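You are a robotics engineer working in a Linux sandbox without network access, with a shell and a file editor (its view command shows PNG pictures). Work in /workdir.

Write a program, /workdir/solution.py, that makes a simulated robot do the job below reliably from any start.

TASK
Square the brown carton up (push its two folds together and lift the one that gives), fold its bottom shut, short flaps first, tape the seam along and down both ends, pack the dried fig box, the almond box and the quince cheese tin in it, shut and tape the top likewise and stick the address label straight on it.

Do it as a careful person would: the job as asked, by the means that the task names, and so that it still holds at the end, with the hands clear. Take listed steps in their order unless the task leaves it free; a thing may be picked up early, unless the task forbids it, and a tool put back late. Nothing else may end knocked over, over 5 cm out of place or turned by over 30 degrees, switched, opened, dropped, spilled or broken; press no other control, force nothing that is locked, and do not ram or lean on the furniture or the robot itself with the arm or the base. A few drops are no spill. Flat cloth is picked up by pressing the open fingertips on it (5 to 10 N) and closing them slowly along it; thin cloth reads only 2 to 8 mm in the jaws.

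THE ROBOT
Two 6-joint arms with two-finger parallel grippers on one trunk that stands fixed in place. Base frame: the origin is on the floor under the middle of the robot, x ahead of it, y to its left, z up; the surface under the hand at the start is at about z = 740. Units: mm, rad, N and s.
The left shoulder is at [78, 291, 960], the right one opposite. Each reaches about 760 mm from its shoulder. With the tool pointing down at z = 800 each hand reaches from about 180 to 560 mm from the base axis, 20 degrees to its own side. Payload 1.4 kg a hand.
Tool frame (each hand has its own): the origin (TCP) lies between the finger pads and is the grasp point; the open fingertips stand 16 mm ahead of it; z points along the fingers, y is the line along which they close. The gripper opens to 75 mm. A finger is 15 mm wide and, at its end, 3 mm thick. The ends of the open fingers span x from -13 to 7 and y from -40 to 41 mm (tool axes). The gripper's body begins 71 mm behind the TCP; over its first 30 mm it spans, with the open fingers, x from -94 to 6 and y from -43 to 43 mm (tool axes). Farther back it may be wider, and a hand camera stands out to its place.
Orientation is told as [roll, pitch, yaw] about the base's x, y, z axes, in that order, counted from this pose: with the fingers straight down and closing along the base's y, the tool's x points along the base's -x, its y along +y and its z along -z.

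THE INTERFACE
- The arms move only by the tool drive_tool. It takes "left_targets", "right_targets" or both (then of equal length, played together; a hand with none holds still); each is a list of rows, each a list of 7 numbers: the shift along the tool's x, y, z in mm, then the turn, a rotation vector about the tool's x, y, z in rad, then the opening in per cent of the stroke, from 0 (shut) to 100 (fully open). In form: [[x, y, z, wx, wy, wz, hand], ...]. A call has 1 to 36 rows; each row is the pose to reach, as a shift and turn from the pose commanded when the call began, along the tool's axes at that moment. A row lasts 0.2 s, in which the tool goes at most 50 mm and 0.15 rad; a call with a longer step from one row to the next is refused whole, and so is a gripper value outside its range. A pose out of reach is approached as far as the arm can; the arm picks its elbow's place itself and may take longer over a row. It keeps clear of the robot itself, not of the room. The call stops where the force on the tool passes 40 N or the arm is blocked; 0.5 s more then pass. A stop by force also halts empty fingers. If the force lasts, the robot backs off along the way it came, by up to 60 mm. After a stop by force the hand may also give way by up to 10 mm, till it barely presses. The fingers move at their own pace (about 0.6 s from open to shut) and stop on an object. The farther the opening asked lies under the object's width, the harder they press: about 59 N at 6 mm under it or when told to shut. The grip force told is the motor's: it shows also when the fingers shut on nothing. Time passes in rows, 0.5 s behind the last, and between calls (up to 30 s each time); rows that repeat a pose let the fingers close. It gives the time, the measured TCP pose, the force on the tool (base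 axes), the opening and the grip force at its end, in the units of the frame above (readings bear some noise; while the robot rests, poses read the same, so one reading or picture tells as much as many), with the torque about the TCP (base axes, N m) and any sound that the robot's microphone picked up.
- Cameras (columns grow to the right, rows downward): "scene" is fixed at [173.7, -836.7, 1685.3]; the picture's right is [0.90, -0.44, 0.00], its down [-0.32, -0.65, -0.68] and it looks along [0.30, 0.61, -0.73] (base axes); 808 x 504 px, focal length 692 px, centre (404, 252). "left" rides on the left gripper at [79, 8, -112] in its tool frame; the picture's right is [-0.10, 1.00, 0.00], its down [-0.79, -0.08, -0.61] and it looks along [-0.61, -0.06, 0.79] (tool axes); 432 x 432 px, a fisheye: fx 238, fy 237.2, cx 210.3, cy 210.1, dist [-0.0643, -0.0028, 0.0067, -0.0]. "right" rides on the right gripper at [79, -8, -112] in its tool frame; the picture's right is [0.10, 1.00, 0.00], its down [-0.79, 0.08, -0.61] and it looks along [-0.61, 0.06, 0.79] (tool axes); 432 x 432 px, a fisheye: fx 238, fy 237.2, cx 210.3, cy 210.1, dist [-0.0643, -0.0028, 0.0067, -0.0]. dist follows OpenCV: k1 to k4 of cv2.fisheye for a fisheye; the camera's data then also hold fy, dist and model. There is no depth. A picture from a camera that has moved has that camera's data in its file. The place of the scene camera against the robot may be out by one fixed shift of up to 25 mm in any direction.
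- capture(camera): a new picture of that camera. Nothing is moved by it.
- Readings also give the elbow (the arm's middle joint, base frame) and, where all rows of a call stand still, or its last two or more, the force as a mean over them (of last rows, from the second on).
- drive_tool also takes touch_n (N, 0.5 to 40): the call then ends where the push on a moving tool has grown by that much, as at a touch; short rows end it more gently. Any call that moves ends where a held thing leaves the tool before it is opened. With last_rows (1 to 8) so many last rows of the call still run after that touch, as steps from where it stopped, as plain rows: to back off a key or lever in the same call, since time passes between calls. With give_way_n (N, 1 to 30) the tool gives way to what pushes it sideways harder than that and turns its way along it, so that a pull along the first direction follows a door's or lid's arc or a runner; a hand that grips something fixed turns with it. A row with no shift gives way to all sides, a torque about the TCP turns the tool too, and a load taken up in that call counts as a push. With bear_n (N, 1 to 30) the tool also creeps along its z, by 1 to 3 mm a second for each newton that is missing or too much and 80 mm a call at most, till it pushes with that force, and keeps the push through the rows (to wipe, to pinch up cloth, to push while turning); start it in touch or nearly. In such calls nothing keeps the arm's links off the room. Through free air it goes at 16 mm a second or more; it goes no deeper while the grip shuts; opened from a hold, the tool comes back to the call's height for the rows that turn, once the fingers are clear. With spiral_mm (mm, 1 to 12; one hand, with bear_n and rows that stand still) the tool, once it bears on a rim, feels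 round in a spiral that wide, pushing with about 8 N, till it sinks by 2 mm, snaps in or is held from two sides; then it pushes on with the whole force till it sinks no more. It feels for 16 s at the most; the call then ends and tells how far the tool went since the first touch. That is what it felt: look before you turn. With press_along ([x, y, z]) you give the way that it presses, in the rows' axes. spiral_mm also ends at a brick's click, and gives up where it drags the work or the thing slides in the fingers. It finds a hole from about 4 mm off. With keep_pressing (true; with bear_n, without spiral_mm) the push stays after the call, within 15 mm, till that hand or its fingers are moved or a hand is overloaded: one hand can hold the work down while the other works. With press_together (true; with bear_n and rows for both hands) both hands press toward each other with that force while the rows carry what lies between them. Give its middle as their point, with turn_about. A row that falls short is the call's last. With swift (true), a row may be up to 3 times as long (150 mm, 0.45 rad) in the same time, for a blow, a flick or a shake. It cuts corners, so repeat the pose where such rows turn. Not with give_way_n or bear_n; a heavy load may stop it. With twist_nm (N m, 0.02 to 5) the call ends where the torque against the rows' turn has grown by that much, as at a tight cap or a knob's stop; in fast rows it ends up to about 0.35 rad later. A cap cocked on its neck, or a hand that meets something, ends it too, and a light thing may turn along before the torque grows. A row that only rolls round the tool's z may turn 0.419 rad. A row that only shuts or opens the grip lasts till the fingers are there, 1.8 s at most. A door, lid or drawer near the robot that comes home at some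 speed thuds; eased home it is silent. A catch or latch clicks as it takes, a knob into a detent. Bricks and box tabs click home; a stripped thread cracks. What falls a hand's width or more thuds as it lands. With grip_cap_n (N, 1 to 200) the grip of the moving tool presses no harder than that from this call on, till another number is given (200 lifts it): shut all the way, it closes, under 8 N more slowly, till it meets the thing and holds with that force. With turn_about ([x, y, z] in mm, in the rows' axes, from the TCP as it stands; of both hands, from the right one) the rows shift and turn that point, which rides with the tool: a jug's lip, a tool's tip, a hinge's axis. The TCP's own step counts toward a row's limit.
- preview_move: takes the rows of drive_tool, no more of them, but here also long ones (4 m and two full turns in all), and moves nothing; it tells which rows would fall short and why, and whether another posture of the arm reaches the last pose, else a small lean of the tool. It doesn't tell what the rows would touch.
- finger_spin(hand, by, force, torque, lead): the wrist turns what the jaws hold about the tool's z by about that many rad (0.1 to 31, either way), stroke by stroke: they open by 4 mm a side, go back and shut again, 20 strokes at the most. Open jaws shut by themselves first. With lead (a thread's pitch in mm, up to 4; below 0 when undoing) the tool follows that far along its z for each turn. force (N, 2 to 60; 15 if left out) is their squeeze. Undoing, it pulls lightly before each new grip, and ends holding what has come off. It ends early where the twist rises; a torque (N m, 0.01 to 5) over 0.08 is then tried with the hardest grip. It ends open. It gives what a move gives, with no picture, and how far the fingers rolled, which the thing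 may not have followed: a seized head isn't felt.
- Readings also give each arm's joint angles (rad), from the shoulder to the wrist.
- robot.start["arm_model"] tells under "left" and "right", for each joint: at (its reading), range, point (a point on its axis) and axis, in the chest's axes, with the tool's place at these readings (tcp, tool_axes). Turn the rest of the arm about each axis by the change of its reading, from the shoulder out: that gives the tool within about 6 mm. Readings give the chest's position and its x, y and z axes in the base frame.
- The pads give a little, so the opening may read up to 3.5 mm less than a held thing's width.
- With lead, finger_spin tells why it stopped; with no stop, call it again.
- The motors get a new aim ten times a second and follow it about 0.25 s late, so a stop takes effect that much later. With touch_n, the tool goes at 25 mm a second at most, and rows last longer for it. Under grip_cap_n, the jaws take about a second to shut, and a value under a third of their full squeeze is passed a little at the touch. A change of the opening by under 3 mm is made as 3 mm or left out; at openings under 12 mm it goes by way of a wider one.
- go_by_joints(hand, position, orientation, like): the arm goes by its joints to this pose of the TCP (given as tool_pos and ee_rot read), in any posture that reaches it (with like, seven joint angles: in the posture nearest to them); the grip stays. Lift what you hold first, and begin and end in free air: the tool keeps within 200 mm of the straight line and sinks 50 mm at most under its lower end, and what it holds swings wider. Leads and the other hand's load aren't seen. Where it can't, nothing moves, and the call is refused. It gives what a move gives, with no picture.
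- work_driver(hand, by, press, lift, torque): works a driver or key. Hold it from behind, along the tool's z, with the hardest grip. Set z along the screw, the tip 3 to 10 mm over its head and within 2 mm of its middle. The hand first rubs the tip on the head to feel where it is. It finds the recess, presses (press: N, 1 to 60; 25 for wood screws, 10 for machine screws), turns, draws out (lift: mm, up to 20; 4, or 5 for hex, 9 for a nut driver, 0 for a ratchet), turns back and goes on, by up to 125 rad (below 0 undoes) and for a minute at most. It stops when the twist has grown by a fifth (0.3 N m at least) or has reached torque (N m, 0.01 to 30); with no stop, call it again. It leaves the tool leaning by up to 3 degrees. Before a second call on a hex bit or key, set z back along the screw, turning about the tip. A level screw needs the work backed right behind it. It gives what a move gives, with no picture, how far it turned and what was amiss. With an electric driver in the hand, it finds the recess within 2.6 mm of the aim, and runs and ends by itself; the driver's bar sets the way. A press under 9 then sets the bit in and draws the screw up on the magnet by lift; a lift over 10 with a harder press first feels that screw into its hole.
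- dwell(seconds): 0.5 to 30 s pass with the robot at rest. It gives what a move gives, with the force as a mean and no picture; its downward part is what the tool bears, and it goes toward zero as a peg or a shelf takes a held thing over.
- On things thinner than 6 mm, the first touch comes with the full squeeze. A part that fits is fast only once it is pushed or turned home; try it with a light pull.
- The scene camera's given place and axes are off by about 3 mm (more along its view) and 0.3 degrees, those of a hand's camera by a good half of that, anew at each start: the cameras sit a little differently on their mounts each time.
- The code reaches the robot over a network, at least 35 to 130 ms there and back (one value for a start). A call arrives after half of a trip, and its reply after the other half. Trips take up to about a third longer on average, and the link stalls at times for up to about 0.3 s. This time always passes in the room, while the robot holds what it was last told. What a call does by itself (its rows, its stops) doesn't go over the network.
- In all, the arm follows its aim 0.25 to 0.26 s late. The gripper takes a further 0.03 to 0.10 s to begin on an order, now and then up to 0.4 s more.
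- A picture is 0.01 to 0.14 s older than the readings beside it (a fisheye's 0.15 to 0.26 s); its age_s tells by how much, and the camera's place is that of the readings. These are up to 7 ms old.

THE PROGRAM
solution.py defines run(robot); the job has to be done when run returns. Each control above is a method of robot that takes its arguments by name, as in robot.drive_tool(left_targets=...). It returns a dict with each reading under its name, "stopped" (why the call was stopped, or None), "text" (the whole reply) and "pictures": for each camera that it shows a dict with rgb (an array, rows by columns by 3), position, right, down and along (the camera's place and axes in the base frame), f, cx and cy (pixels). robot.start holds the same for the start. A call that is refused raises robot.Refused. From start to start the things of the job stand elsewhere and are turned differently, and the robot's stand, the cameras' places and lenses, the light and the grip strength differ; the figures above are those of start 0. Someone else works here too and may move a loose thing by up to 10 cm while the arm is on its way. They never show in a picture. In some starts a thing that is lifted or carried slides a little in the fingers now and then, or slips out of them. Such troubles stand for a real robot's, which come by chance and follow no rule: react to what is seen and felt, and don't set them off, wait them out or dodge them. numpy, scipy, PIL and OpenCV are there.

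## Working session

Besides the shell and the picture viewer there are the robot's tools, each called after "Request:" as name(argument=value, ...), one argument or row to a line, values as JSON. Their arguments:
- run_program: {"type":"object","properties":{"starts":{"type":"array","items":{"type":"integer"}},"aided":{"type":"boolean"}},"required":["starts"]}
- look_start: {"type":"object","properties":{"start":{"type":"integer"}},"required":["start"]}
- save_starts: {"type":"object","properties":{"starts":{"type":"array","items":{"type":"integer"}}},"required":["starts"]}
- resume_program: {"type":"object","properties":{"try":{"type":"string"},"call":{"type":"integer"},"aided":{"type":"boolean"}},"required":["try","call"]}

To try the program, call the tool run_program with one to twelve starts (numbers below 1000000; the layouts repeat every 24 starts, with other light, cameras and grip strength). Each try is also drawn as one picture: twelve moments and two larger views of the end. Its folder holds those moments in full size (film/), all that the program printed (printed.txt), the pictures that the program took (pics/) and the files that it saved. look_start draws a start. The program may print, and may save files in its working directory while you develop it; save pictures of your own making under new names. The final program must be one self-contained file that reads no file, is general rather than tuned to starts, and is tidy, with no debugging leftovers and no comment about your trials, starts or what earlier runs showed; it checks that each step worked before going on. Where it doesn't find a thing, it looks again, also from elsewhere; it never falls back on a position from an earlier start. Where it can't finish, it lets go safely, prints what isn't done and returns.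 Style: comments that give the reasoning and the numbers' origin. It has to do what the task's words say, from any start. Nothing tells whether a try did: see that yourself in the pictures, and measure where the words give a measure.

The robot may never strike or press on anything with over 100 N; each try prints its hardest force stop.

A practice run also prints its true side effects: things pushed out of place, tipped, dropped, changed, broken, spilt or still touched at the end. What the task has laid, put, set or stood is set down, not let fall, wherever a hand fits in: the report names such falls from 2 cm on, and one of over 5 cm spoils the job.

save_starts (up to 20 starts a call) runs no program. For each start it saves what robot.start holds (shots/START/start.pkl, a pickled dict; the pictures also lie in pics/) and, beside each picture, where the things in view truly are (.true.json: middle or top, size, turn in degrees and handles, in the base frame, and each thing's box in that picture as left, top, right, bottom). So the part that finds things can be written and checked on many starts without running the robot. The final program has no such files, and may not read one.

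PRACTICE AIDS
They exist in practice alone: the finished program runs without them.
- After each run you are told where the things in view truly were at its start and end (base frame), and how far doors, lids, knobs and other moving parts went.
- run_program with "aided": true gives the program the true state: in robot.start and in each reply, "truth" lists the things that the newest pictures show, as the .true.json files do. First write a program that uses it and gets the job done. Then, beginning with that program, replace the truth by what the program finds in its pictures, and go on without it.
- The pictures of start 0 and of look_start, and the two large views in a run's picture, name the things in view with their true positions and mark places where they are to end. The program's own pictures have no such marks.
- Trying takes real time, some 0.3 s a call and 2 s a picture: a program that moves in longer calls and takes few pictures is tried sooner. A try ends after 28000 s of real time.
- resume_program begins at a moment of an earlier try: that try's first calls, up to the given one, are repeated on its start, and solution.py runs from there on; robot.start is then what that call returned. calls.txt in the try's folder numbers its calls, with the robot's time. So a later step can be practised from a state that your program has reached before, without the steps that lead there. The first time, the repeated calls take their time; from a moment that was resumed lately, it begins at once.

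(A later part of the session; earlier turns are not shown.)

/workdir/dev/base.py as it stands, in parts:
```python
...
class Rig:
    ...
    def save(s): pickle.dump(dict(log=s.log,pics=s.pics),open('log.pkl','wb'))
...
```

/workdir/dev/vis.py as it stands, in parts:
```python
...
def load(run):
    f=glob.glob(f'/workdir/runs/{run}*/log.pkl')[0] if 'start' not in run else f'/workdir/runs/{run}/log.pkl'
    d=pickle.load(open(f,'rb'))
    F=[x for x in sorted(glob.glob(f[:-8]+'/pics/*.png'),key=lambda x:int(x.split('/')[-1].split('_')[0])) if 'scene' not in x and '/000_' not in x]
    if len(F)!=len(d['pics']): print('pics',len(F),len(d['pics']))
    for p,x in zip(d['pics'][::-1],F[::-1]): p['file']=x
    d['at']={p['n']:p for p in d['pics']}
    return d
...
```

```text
truly, at the start (base frame, mm): dried fig box middle [405.0, 229.0, 758.0], turned -87.0 degrees; brown carton inside top [414.0, 35.0, 818.0], turned -111.0 degrees; almond box middle [285.0, 340.0, 757.0], turned 170.0 degrees; quince cheese tin middle [285.0, -285.0, 762.0], turned -90.0 degrees; address label middle [495.0, 300.0, 815.0], turned -90.0 degrees; brown carton back bottom flap middle [319.0, -89.0, 751.0], turned to 0.0 degrees (shut 90.0, open 0.0); brown carton right bottom flap middle [312.0, -119.0, 744.0], turned to -0.0 degrees (shut 90.0, open 0.0); brown carton front bottom flap middle [372.0, 51.0, 742.0], turned to 0.0 degrees (shut 90.0, open 0.0); brown carton back wall middle [406.0, -123.0, 751.0], turned to 178.0 degrees (shut 90.0, open 0.0); brown carton left bottom flap middle [387.0, 77.0, 748.0], turned to 0.0 degrees (shut 90.0, open 0.0); brown carton right wall middle [395.0, -151.0, 744.0], turned to 2.0 degrees (shut 90.0, open 0.0); label feeder middle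 [521.0, 300.0, 777.0], turned -90.0 degrees; brown carton left wall middle [471.0, 45.0, 748.0], turned to 2.0 degrees (shut 90.0, open 0.0); brown carton back top flap middle [494.0, -157.0, 751.0], turned to 0.0 degrees (shut 90.0, open 0.0); brown carton right top flap middle [480.0, -183.0, 744.0], turned to -0.0 degrees (shut 90.0, open 0.0); brown carton front top flap middle [548.0, -17.0, 742.0], turned to 0.0 degrees (shut 90.0, open 0.0)
truly, at the end (base frame, mm): brown carton middle [534.0, -100.0, 797.0], turned -87.0 degrees; address label middle [490.0, -103.0, 855.0], turned -178.0 degrees; red tape gun middle [414.0, -367.0, 769.0], turned 10.0 degrees; brown carton right top flap middle [460.0, -176.0, 847.0], turned to 93.0 degrees (shut 90.0, open 0.0); brown carton right wall middle [463.0, -214.0, 797.0], turned to 87.4 degrees (shut 90.0, open 0.0); brown carton back top flap middle [419.0, -113.0, 853.0], turned to 90.2 degrees (shut 90.0, open 0.0); brown carton back wall middle [381.0, -115.0, 797.0], turned to 92.6 degrees (shut 90.0, open 0.0); label feeder middle [521.0, 300.0, 777.0], turned -90.0 degrees; brown carton front top flap middle [496.0, -102.0, 853.0], turned to 90.3 degrees (shut 90.0, open 0.0)
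truly, parts that move: brown carton back bottom flap turns from 90 (shut) to 0 (open) degrees: 0 at the start, -14.6 to 90.4 on the way, 90 at the end; brown carton right bottom flap turns from 90 (shut) to 0 (open) degrees: -0 at the start, -0 to 154.3 on the way, 89.7 at the end; brown carton front bottom flap turns from 90 (shut) to 0 (open) degrees: 0 at the start, -2.3 to 90.4 on the way, 90 at the end; brown carton back wall turns from 90 (shut) to 0 (open) degrees: 178 at the start, 45 to 178 on the way, 92.6 at the end; brown carton left bottom flap turns from 90 (shut) to 0 (open) degrees: 0 at the start, -0.2 to 153 on the way, 89.7 at the end; brown carton right wall turns from 90 (shut) to 0 (open) degrees: 2 at the start, 2 to 135 on the way, 87.4 at the end; brown carton left wall turns from 90 (shut) to 0 (open) degrees: 2 at the start, 2 to 135 on the way, 87.4 at the end; brown carton back top flap turns from 90 (shut) to 0 (open) degrees: 0 at the start, 0 to 90.4 on the way, 90.2 at the end
The parcel is packed, taped and labelled.

start 257: the program ran to its end; ended at 1764 s after 770 calls; force stops 0; side effects: none; picture: runs/094_start257/film.png
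truly, at the start (base frame, mm): dried fig box middle [412.0, 169.0, 758.0], turned -85.0 degrees; brown carton inside top [467.0, -20.0, 818.0], turned -109.0 degrees; almond box middle [330.0, 226.0, 757.0], turned -88.0 degrees; quince cheese tin middle [336.0, -329.0, 762.0], turned -78.0 degrees; address label middle [638.0, 216.0, 815.0], turned -61.0 degrees; brown carton back bottom flap middle [377.0, -147.0, 751.0], turned to 0.0 degrees (shut 90.0, open 0.0); brown carton right bottom flap middle [371.0, -177.0, 744.0], turned to -0.0 degrees (shut 90.0, open 0.0); brown carton back wall middle [466.0, -178.0, 751.0], turned to 178.0 degrees (shut 90.0, open 0.0); brown carton front bottom flap middle [425.0, -5.0, 742.0], turned to 0.0 degrees (shut 90.0, open 0.0); brown carton right wall middle [456.0, -206.0, 744.0], turned to 2.0 degrees (shut 90.0, open 0.0); brown carton left bottom flap middle [439.0, 22.0, 748.0], turned to 0.0 degrees (shut 90.0, open 0.0); brown carton left wall middle [524.0, -7.0, 748.0], turned to 2.0 degrees (shut 90.0, open 0.0); brown carton back top flap middle [555.0, -208.0, 751.0], turned to 0.0 degrees (shut 90.0, open 0.0); brown carton right top flap middle [541.0, -235.0, 744.0], turned to -0.0 degrees (shut 90.0, open 0.0); label feeder middle [661.0, 229.0, 777.0], turned -61.0 degrees; brown carton front top flap middle [603.0, -66.0, 742.0], turned to 0.0 degrees (shut 90.0, open 0.0)
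truly, at the end (base frame, mm): brown carton middle [541.0, -114.0, 797.0], turned -89.0 degrees; address label middle [495.0, -110.0, 855.0], turned -179.0 degrees; brown carton right wall middle [466.0, -226.0, 797.0], turned to 87.6 degrees (shut 90.0, open 0.0); brown carton back top flap middle [425.0, -123.0, 853.0], turned to 90.2 degrees (shut 90.0, open 0.0); red tape gun middle [431.0, -466.0, 769.0], turned 11.0 degrees; brown carton back wall middle [387.0, -123.0, 797.0], turned to 92.4 degrees (shut 90.0, open 0.0); brown carton front top flap middle [502.0, -115.0, 853.0], turned to 90.3 degrees (shut 90.0, open 0.0); brown carton left top flap middle [464.0, -50.0, 845.0], turned to 95.6 degrees (shut 90.0, open 0.0); brown carton left wall middle [462.0, -12.0, 797.0], turned to 87.6 degrees (shut 90.0, open 0.0); label feeder middle [661.0, 229.0, 777.0], turned -61.0 degrees
truly, parts that move: brown carton back bottom flap turns from 90 (shut) to 0 (open) degrees: 0 at the start, -14.7 to 90.4 on the way, 90 at the end; brown carton right bottom flap turns from 90 (shut) to 0 (open) degrees: -0 at the start, -0 to 154.9 on the way, 89.7 at the end; brown carton back wall turns from 90 (shut) to 0 (open) degrees: 178 at the start, 46.2 to 178 on the way, 92.4 at the end; brown carton front bottom flap turns from 90 (shut) to 0 (open) degrees: 0 at the start, -1.8 to 90.5 on the way, 90 at the end; brown carton right wall turns from 90 (shut) to 0 (open) degrees: 2 at the start, 2 to 133.8 on the way, 87.6 at the end; brown carton left bottom flap turns from 90 (shut) to 0 (open) degrees: 0 at the start, 0 to 155.6 on the way, 89.7 at the end; brown carton left wall turns from 90 (shut) to 0 (open) degrees: 2 at the start, 2 to 133.8 on the way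, 87.6 at the end; brown carton back top flap turns from 90 (shut) to 0 (open) degrees: 0 at the start, -0.8 to 90.4 on the way, 90.2 at the end
The parcel is packed, taped and labelled.

start 258: the program ran to its end; ended at 1863 s after 815 calls; force stops 0; side effects: none; picture: runs/094_start258/film.png
truly, at the start (base frame, mm): dried fig box middle [408.0, 274.0, 758.0], turned -37.0 degrees; brown carton inside top [404.0, 42.0, 818.0], turned -75.0 degrees; almond box middle [328.0, 376.0, 757.0], turned -17.0 degrees; quince cheese tin middle [307.0, -251.0, 762.0], turned -59.0 degrees; address label middle [565.0, 391.0, 815.0], turned -124.0 degrees; brown carton front bottom flap middle [362.0, 30.0, 742.0], turned to 0.0 degrees (shut 90.0, open 0.0); brown carton back bottom flap middle [402.0, -115.0, 751.0], turned to 0.0 degrees (shut 90.0, open 0.0); brown carton left bottom flap middle [357.0, 60.0, 748.0], turned to 0.0 degrees (shut 90.0, open 0.0); brown carton right bottom flap middle [414.0, -143.0, 744.0], turned to -0.0 degrees (shut 90.0, open 0.0); brown carton back wall middle [492.0, -90.0, 751.0], turned to 178.0 degrees (shut 90.0, open 0.0); brown carton left wall middle [444.0, 84.0, 748.0], turned to 2.0 degrees (shut 90.0, open 0.0); brown carton right wall middle [500.0, -119.0, 744.0], turned to 2.0 degrees (shut 90.0, open 0.0); brown carton left top flap middle [531.0, 108.0, 748.0], turned to 0.0 degrees (shut 90.0, open 0.0); brown carton front top flap middle [543.0, 80.0, 742.0], turned to 0.0 degrees (shut 90.0, open 0.0); brown carton back top flap middle [583.0, -64.0, 751.0], turned to 0.0 degrees (shut 90.0, open 0.0); brown carton right top flap middle [587.0, -95.0, 744.0], turned to -0.0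 degrees (shut 90.0, open 0.0)
truly, at the end (base frame, mm): brown carton middle [542.0, -102.0, 797.0], turned -87.0 degrees; address label middle [497.0, -106.0, 855.0], turned -178.0 degrees; brown carton right top flap middle [469.0, -177.0, 848.0], turned to 92.2 degrees (shut 90.0, open 0.0); brown carton right wall middle [471.0, -215.0, 797.0], turned to 88.6 degrees (shut 90.0, open 0.0); brown carton back top flap middle [427.0, -112.0, 853.0], turned to 90.3 degrees (shut 90.0, open 0.0); brown carton back wall middle [389.0, -114.0, 797.0], turned to 91.4 degrees (shut 90.0, open 0.0); brown carton front top flap middle [504.0, -104.0, 853.0], turned to 90.2 degrees (shut 90.0, open 0.0); label feeder middle [587.0, 376.0, 777.0], turned -124.0 degrees; red tape gun middle [562.0, -307.0, 769.0], turned -2.0 degrees
truly, parts that move: brown carton front bottom flap turns from 90 (shut) to 0 (open) degrees: 0 at the start, -2.6 to 90.6 on the way, 90 at the end; brown carton back bottom flap turns from 90 (shut) to 0 (open) degrees: 0 at the start, -15.5 to 90.5 on the way, 90 at the end; brown carton left bottom flap turns from 90 (shut) to 0 (open) degrees: 0 at the start, -0.1 to 157.6 on the way, 89.7 at the end; brown carton right bottom flap turns from 90 (shut) to 0 (open) degrees: -0 at the start, -0 to 153.9 on the way, 89.7 at the end; brown carton back wall turns from 90 (shut) to 0 (open) degrees: 178 at the start, 45.9 to 178 on the way, 91.4 at the end; brown carton left wall turns from 90 (shut) to 0 (open) degrees: 2 at the start, 2 to 134.1 on the way, 88.6 at the end; brown carton right wall turns from 90 (shut) to 0 (open) degrees: 2 at the start, 2 to 134.1 on the way, 88.6 at the end; brown carton left top flap turns from 90 (shut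) to 0 (open) degrees: 0 at the start, -0.1 to 154.9 on the way, 94 at the end
The parcel is packed, taped and labelled.

start 260: the program ran to its end; ended at 1794 s after 786 calls; force stops 0; side effects: none; picture: runs/094_start260/film.png
truly, at the start (base frame, mm): dried fig box middle [347.0, 316.0, 758.0], turned -105.0 degrees; brown carton inside top [381.0, 91.0, 818.0], turned -101.0 degrees; almond box middle [505.0, 294.0, 757.0], turned 116.0 degrees; quince cheese tin middle [311.0, -310.0, 762.0], turned -93.0 degrees; address label middle [603.0, 231.0, 815.0], turned -83.0 degrees; brown carton back bottom flap middle [308.0, -47.0, 751.0], turned to 0.0 degrees (shut 90.0, open 0.0); brown carton right bottom flap middle [306.0, -77.0, 744.0], turned to -0.0 degrees (shut 90.0, open 0.0); brown carton left bottom flap middle [347.0, 129.0, 748.0], turned to 0.0 degrees (shut 90.0, open 0.0); brown carton back wall middle [400.0, -65.0, 751.0], turned to 178.0 degrees (shut 90.0, open 0.0); brown carton right wall middle [394.0, -95.0, 744.0], turned to 2.0 degrees (shut 90.0, open 0.0); brown carton front bottom flap middle [337.0, 100.0, 742.0], turned to 0.0 degrees (shut 90.0, open 0.0); brown carton left wall middle [435.0, 111.0, 748.0], turned to 2.0 degrees (shut 90.0, open 0.0); brown carton back top flap middle [492.0, -84.0, 751.0], turned to 0.0 degrees (shut 90.0, open 0.0); brown carton right top flap middle [482.0, -113.0, 744.0], turned to -0.0 degrees (shut 90.0, open 0.0); brown carton left top flap middle [523.0, 93.0, 748.0], turned to 0.0 degrees (shut 90.0, open 0.0); label feeder middle [628.0, 234.0, 777.0], turned -83.0 degrees
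truly, at the end (base frame, mm): address label middle [499.0, -105.0, 855.0], turned -177.0 degrees; brown carton right top flap middle [470.0, -179.0, 848.0], turned to 92.4 degrees (shut 90.0, open 0.0); brown carton right wall middle [473.0, -217.0, 797.0], turned to 88.1 degrees (shut 90.0, open 0.0); brown carton back top flap middle [429.0, -115.0, 853.0], turned to 90.2 degrees (shut 90.0, open 0.0); brown carton back wall middle [390.0, -117.0, 797.0], turned to 91.9 degrees (shut 90.0, open 0.0); brown carton front top flap middle [505.0, -106.0, 853.0], turned to 90.3 degrees (shut 90.0, open 0.0); red tape gun middle [538.0, -317.0, 769.0], turned 19.0 degrees; label feeder middle [628.0, 234.0, 777.0], turned -83.0 degrees
truly, parts that move: brown carton back bottom flap turns from 90 (shut) to 0 (open) degrees: 0 at the start, -20 to 90.4 on the way, 90 at the end; brown carton right bottom flap turns from 90 (shut) to 0 (open) degrees: -0 at the start, -0 to 151.5 on the way, 89.7 at the end; brown carton left bottom flap turns from 90 (shut) to 0 (open) degrees: 0 at the start, -0.1 to 158 on the way, 89.7 at the end; brown carton back wall turns from 90 (shut) to 0 (open) degrees: 178 at the start, 45.3 to 178 on the way, 91.9 at the end; brown carton right wall turns from 90 (shut) to 0 (open) degrees: 2 at the start, 2 to 134.7 on the way, 88.1 at the end; brown carton front bottom flap turns from 90 (shut) to 0 (open) degrees: 0 at the start, -2.3 to 90.5 on the way, 90 at the end; brown carton left wall turns from 90 (shut) to 0 (open) degrees: 2 at the start, 2 to 134.7 on the way, 88.1 at the end; brown carton back top flap turns from 90 (shut) to 0 (open) degrees: 0 at the start, -0.3 to 90.4 on the way, 90.2 at the end
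The parcel is packed, taped and labelled.

start 261: the program ran to its end; ended at 1708 s after 757 calls; force stops 0; side effects: none; picture: runs/094_start261/film.png
truly, at the start (base frame, mm): brown carton middle [466.0, 9.0, 742.0], turned -58.0 degrees; dried fig box middle [406.0, 255.0, 758.0], turned -26.0 degrees; brown carton inside top [424.0, -17.0, 818.0], turned -58.0 degrees; almond box middle [493.0, 441.0, 757.0], turned 90.0 degrees; quince cheese tin middle [381.0, -275.0, 762.0], turned -89.0 degrees; address label middle [631.0, 281.0, 815.0], turned -104.0 degrees; brown carton left bottom flap middle [374.0, -12.0, 748.0], turned to 0.0 degrees (shut 90.0, open 0.0); brown carton front bottom flap middle [386.0, -40.0, 742.0], turned to 0.0 degrees (shut 90.0, open 0.0); brown carton back bottom flap middle [465.0, -168.0, 751.0], turned to 0.0 degrees (shut 90.0, open 0.0); brown carton left wall middle [451.0, 35.0, 748.0], turned to 2.0 degrees (shut 90.0, open 0.0); brown carton right bottom flap middle [484.0, -191.0, 744.0], turned to -0.0 degrees (shut 90.0, open 0.0); brown carton left top flap middle [527.0, 82.0, 748.0], turned to 0.0 degrees (shut 90.0, open 0.0); brown carton back wall middle [545.0, -118.0, 751.0], turned to 178.0 degrees (shut 90.0, open 0.0); brown carton front top flap middle [546.0, 58.0, 742.0], turned to 0.0 degrees (shut 90.0, open 0.0); brown carton right wall middle [561.0, -144.0, 744.0], turned to 2.0 degrees (shut 90.0, open 0.0); brown carton back top flap middle [625.0, -69.0, 751.0], turned to 0.0 degrees (shut 90.0, open 0.0)
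truly, at the end (base frame, mm): brown carton middle [528.0, -95.0, 797.0], turned -86.0 degrees; address label middle [485.0, -95.0, 855.0], turned -176.0 degrees; brown carton right top flap middle [455.0, -171.0, 848.0], turned to 92.4 degrees (shut 90.0, open 0.0); brown carton right wall middle [459.0, -209.0, 797.0], turned to 88.1 degrees (shut 90.0, open 0.0); brown carton back top flap middle [413.0, -107.0, 853.0], turned to 90.2 degrees (shut 90.0, open 0.0); brown carton back wall middle [375.0, -110.0, 797.0], turned to 91.9 degrees (shut 90.0, open 0.0); brown carton front top flap middle [490.0, -97.0, 853.0], turned to 90.2 degrees (shut 90.0, open 0.0); red tape gun middle [589.0, -388.0, 769.0], turned 8.0 degrees; label feeder middle [657.0, 275.0, 777.0], turned -104.0 degrees
truly, parts that move: brown carton left bottom flap turns from 90 (shut) to 0 (open) degrees: 0 at the start, 0 to 159.4 on the way, 89.7 at the end; brown carton front bottom flap turns from 90 (shut) to 0 (open) degrees: 0 at the start, -1.4 to 90.6 on the way, 90 at the end; brown carton back bottom flap turns from 90 (shut) to 0 (open) degrees: 0 at the start, -16.8 to 90.5 on the way, 90 at the end; brown carton left wall turns from 90 (shut) to 0 (open) degrees: 2 at the start, 2 to 134.4 on the way, 88.1 at the end; brown carton right bottom flap turns from 90 (shut) to 0 (open) degrees: -0 at the start, -0 to 156 on the way, 89.7 at the end; brown carton left top flap turns from 90 (shut) to 0 (open) degrees: 0 at the start, 0 to 154.6 on the way, 93.8 at the end; brown carton back wall turns from 90 (shut) to 0 (open) degrees: 178 at the start, 45.6 to 178 on the way, 91.9 at the end; brown carton front top flap turns from 90 (shut) to 0 (open) degrees: 0 at the start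, -2 to 90.5 on the way, 90.2 at the end
The parcel is packed, taped and labelled.

start 262: the program ran to its end; ended at 1740 s after 792 calls; force stops 0; side effects: none; picture: runs/094_start262/film.png
truly, at the start (base frame, mm): brown carton middle [474.0, 12.0, 742.0], turned -60.0 degrees; dried fig box middle [455.0, 219.0, 758.0], turned -1.0 degrees; brown carton inside top [431.0, -13.0, 818.0], turned -60.0 degrees; almond box middle [401.0, 341.0, 757.0], turned 92.0 degrees; quince cheese tin middle [378.0, -290.0, 762.0], turned -80.0 degrees; address label middle [631.0, 255.0, 815.0], turned -59.0 degrees; brown carton left bottom flap middle [381.0, -7.0, 748.0], turned to 0.0 degrees (shut 90.0, open 0.0); brown carton front bottom flap middle [393.0, -35.0, 742.0], turned to 0.0 degrees (shut 90.0, open 0.0); brown carton back bottom flap middle [468.0, -165.0, 751.0], turned to 0.0 degrees (shut 90.0, open 0.0); brown carton left wall middle [459.0, 38.0, 748.0], turned to 2.0 degrees (shut 90.0, open 0.0); brown carton right bottom flap middle [486.0, -189.0, 744.0], turned to -0.0 degrees (shut 90.0, open 0.0); brown carton back wall middle [549.0, -118.0, 751.0], turned to 178.0 degrees (shut 90.0, open 0.0); brown carton right wall middle [564.0, -145.0, 744.0], turned to 2.0 degrees (shut 90.0, open 0.0); brown carton left top flap middle [537.0, 83.0, 748.0], turned to 0.0 degrees (shut 90.0, open 0.0); brown carton front top flap middle [556.0, 58.0, 742.0], turned to 0.0 degrees (shut 90.0, open 0.0); brown carton back top flap middle [630.0, -72.0, 751.0], turned to 0.0 degrees (shut 90.0, open 0.0)
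truly, at the end (base frame, mm): brown carton middle [545.0, -102.0, 797.0], turned -89.0 degrees; address label middle [498.0, -100.0, 855.0], turned -179.0 degrees; brown carton right top flap middle [469.0, -174.0, 847.0], turned to 92.6 degrees (shut 90.0, open 0.0); brown carton right wall middle [471.0, -212.0, 797.0], turned to 88.6 degrees (shut 90.0, open 0.0); brown carton back top flap middle [430.0, -108.0, 853.0], turned to 90.2 degrees (shut 90.0, open 0.0); brown carton back wall middle [392.0, -109.0, 797.0], turned to 91.4 degrees (shut 90.0, open 0.0); brown carton front top flap middle [507.0, -103.0, 853.0], turned to 90.4 degrees (shut 90.0, open 0.0); brown carton left top flap middle [467.0, -36.0, 845.0], turned to 96.5 degrees (shut 90.0, open 0.0); red tape gun middle [593.0, -392.0, 769.0], turned 23.0 degrees; label feeder middle [654.0, 268.0, 777.0], turned -59.0 degrees; brown carton left wall middle [465.0, 1.0, 797.0], turned to 88.6 degrees (shut 90.0, open 0.0)
truly, parts that move: brown carton left bottom flap turns from 90 (shut) to 0 (open) degrees: 0 at the start, -0.3 to 158.5 on the way, 89.7 at the end; brown carton front bottom flap turns from 90 (shut) to 0 (open) degrees: 0 at the start, -1.9 to 90.6 on the way, 90 at the end; brown carton back bottom flap turns from 90 (shut) to 0 (open) degrees: 0 at the start, -15.8 to 90.5 on the way, 90 at the end; brown carton left wall turns from 90 (shut) to 0 (open) degrees: 2 at the start, 2 to 134.5 on the way, 88.6 at the end; brown carton right bottom flap turns from 90 (shut) to 0 (open) degrees: -0 at the start, -0 to 152.9 on the way, 89.7 at the end; brown carton back wall turns from 90 (shut) to 0 (open) degrees: 178 at the start, 45.5 to 178 on the way, 91.4 at the end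; brown carton right wall turns from 90 (shut) to 0 (open) degrees: 2 at the start, 2 to 134.5 on the way, 88.6 at the end; brown carton left top flap turns from 90 (shut) to 0 (open) degrees: 0 at the start, 0 to 158.6 on the way, 96.5 at the end
The parcel is packed, taped and labelled.
```

```bash
cd /workdir; rm -f v/s1.png v/s2.png; python3 dev/verify.py 094 250 251 252 253 254 255 && mv v/s.png v/s1.png; python3 dev/verify.py 094 256 257 258 260 261 262 && mv v/s.png v/s2.png; for d in runs/093_* runs/094_*; do echo -n "$(basename $d): "; grep -v -E "s (drive_tool|capture|dwell|go_by_joints)$" $d/calls.txt | cut -c1-140 | head -5 | tr '\n' ';'; echo; done
```

```text
250 strips 1 1
251 strips 1 1
252 strips 1 1
253 strips 1 1
254 strips 1 1
255 strips 2 1
256 strips 1 1
257 strips 1 1
258 strips 1 1
260 strips 1 1
261 strips 1 1
262 strips 1 1
093_start149: 
093_start163: 
093_start240: 
093_start241: 
093_start242: 
093_start243: 
093_start244: 
093_start245: 
093_start246: 
093_start247: 
093_start248: 
093_start249: 
094_start250: 
094_start251: 
094_start252: 
094_start253: 
094_start254: 
094_start255: 
094_start256: 
094_start257: 
094_start258: 
094_start260: 
094_start261: 
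094_start262: 
```

View /workdir/v/s1.png

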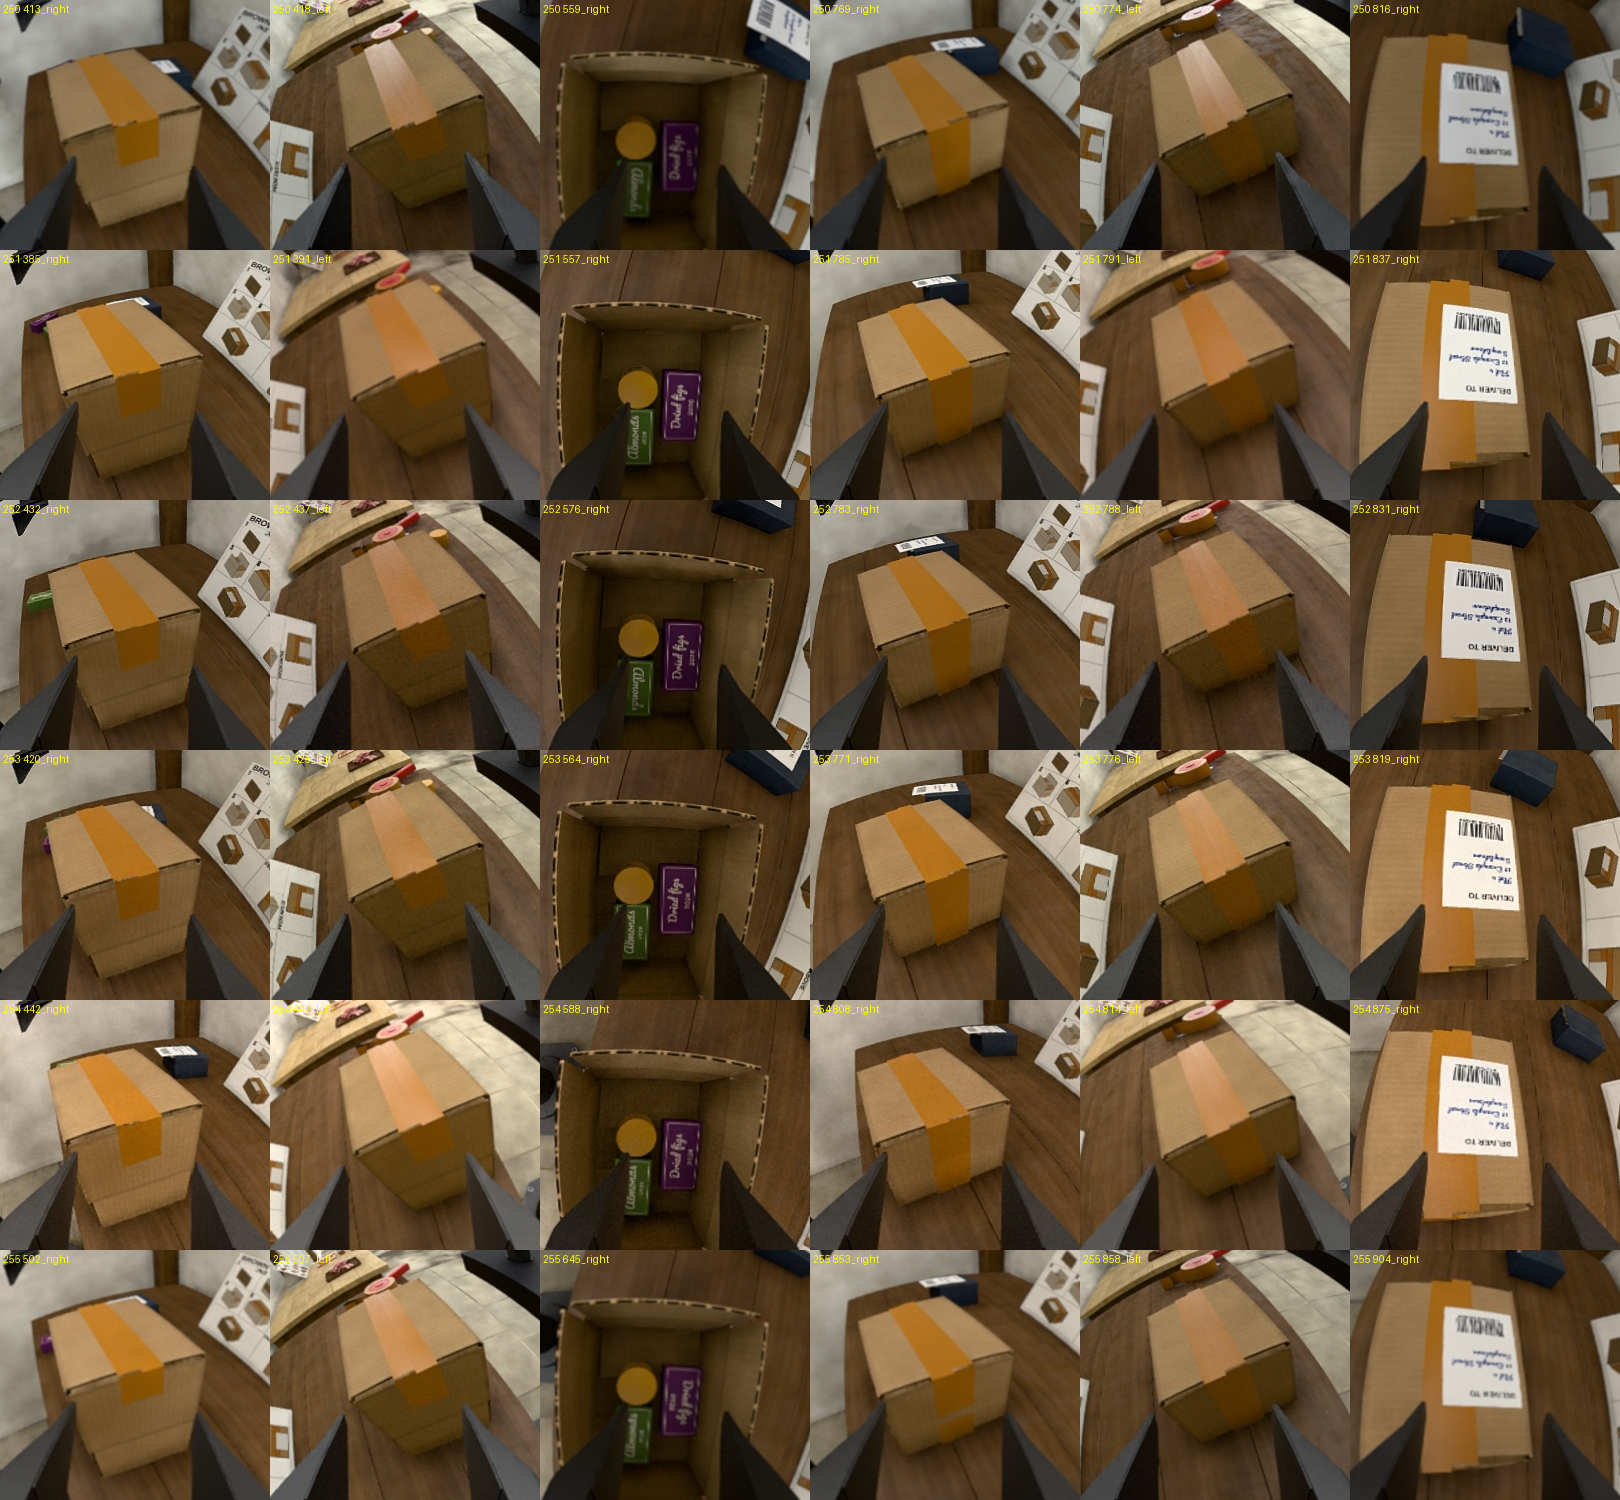

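View /workdir/v/s2.png

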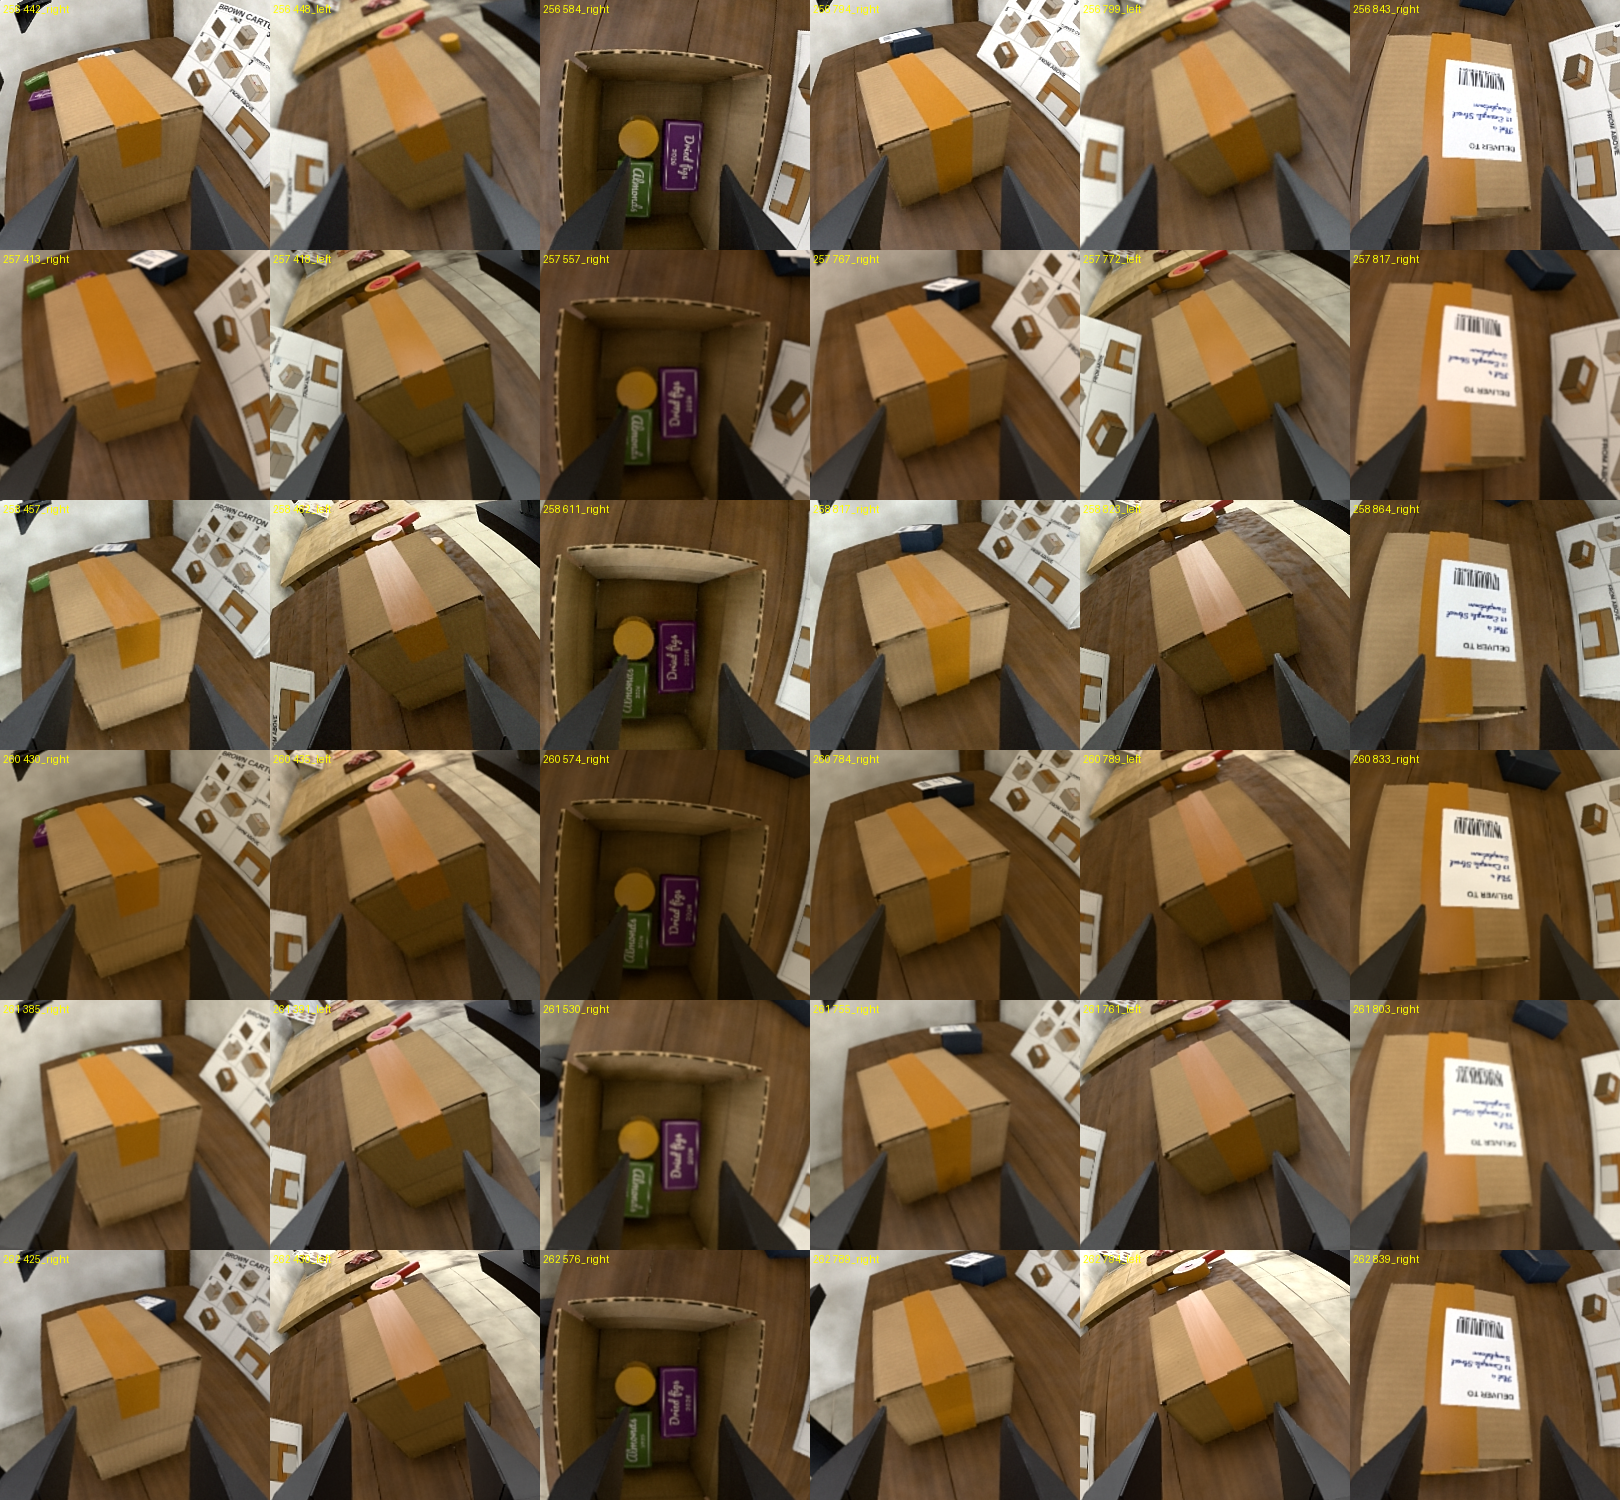

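```bash
cd /workdir; cmp solution.py runs/094_start262/solution.py && cmp solution.py runs/093_start240/solution.py && echo "solution.py is the tested file"; python3 - <<'E'
import glob,json,numpy as np
from PIL import Image,ImageDraw
F=sorted(glob.glob('runs/094_start255/pics/*.json'),key=lambda x:int(x.split('/')[-1].split('_')[0]))
P=[(f[:-4]+'png',np.array(j['position']),np.array(j['along'])) for f in F for j in [json.load(open(f))] if 'position' in j and 'scene' not in f]
ends=[i for i in range(30,len(P)-1) if 'right' in P[i][0] and 'left' in P[i+1][0] and P[i][1][1]<-250 and P[i][2][1]>.1 and P[i+1][1][1]>130 and P[i+1][2][1]<-.3 and P[i+1][2][2]<-.55 and P[i][2][2]<-.55 and P[i+1][1][0]>390 and P[i][1][0]>345]
pick=[ends[0],ends[0]+1,ends[1],ends[1]+1]
W=Image.new('RGB',(4*440,440))
for k,i in enumerate(pick):
    im=Image.open(P[i][0]).convert('RGB').crop((100,40,320,260)).resize((440,440),Image.LANCZOS); ImageDraw.Draw(im).text((3,3),P[i][0].split('/')[-1],fill=(255,255,0)); W.paste(im,(440*k,0))
W.save('v/s.png')
E
```

```text
solution.py is the tested file
```

View /workdir/v/s.png

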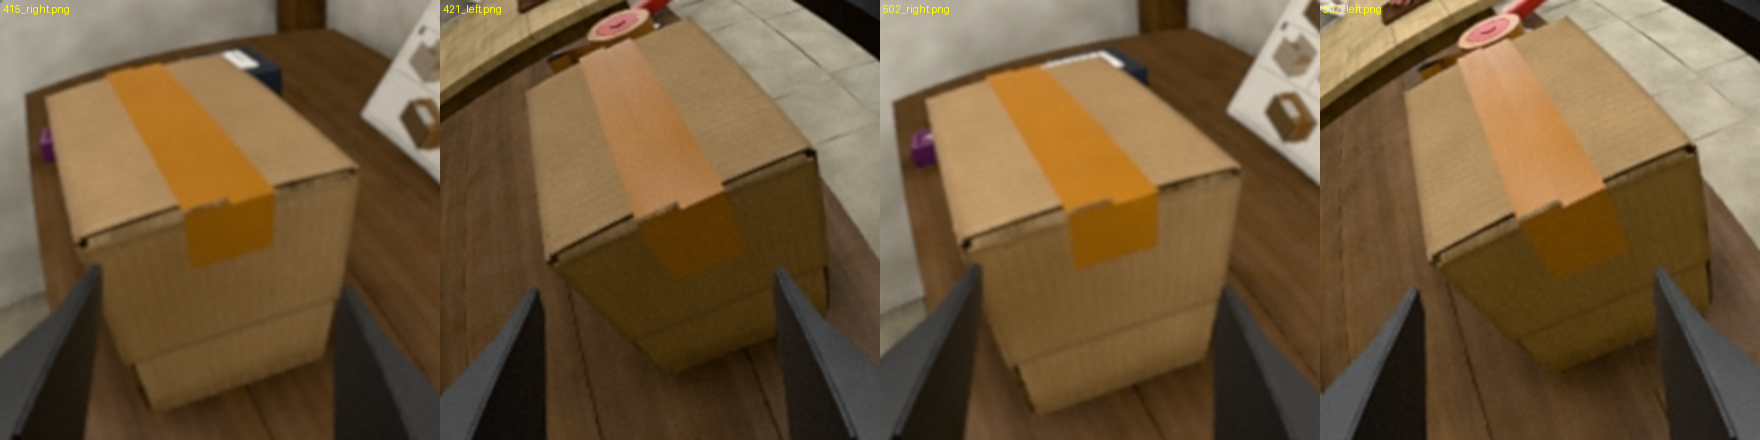

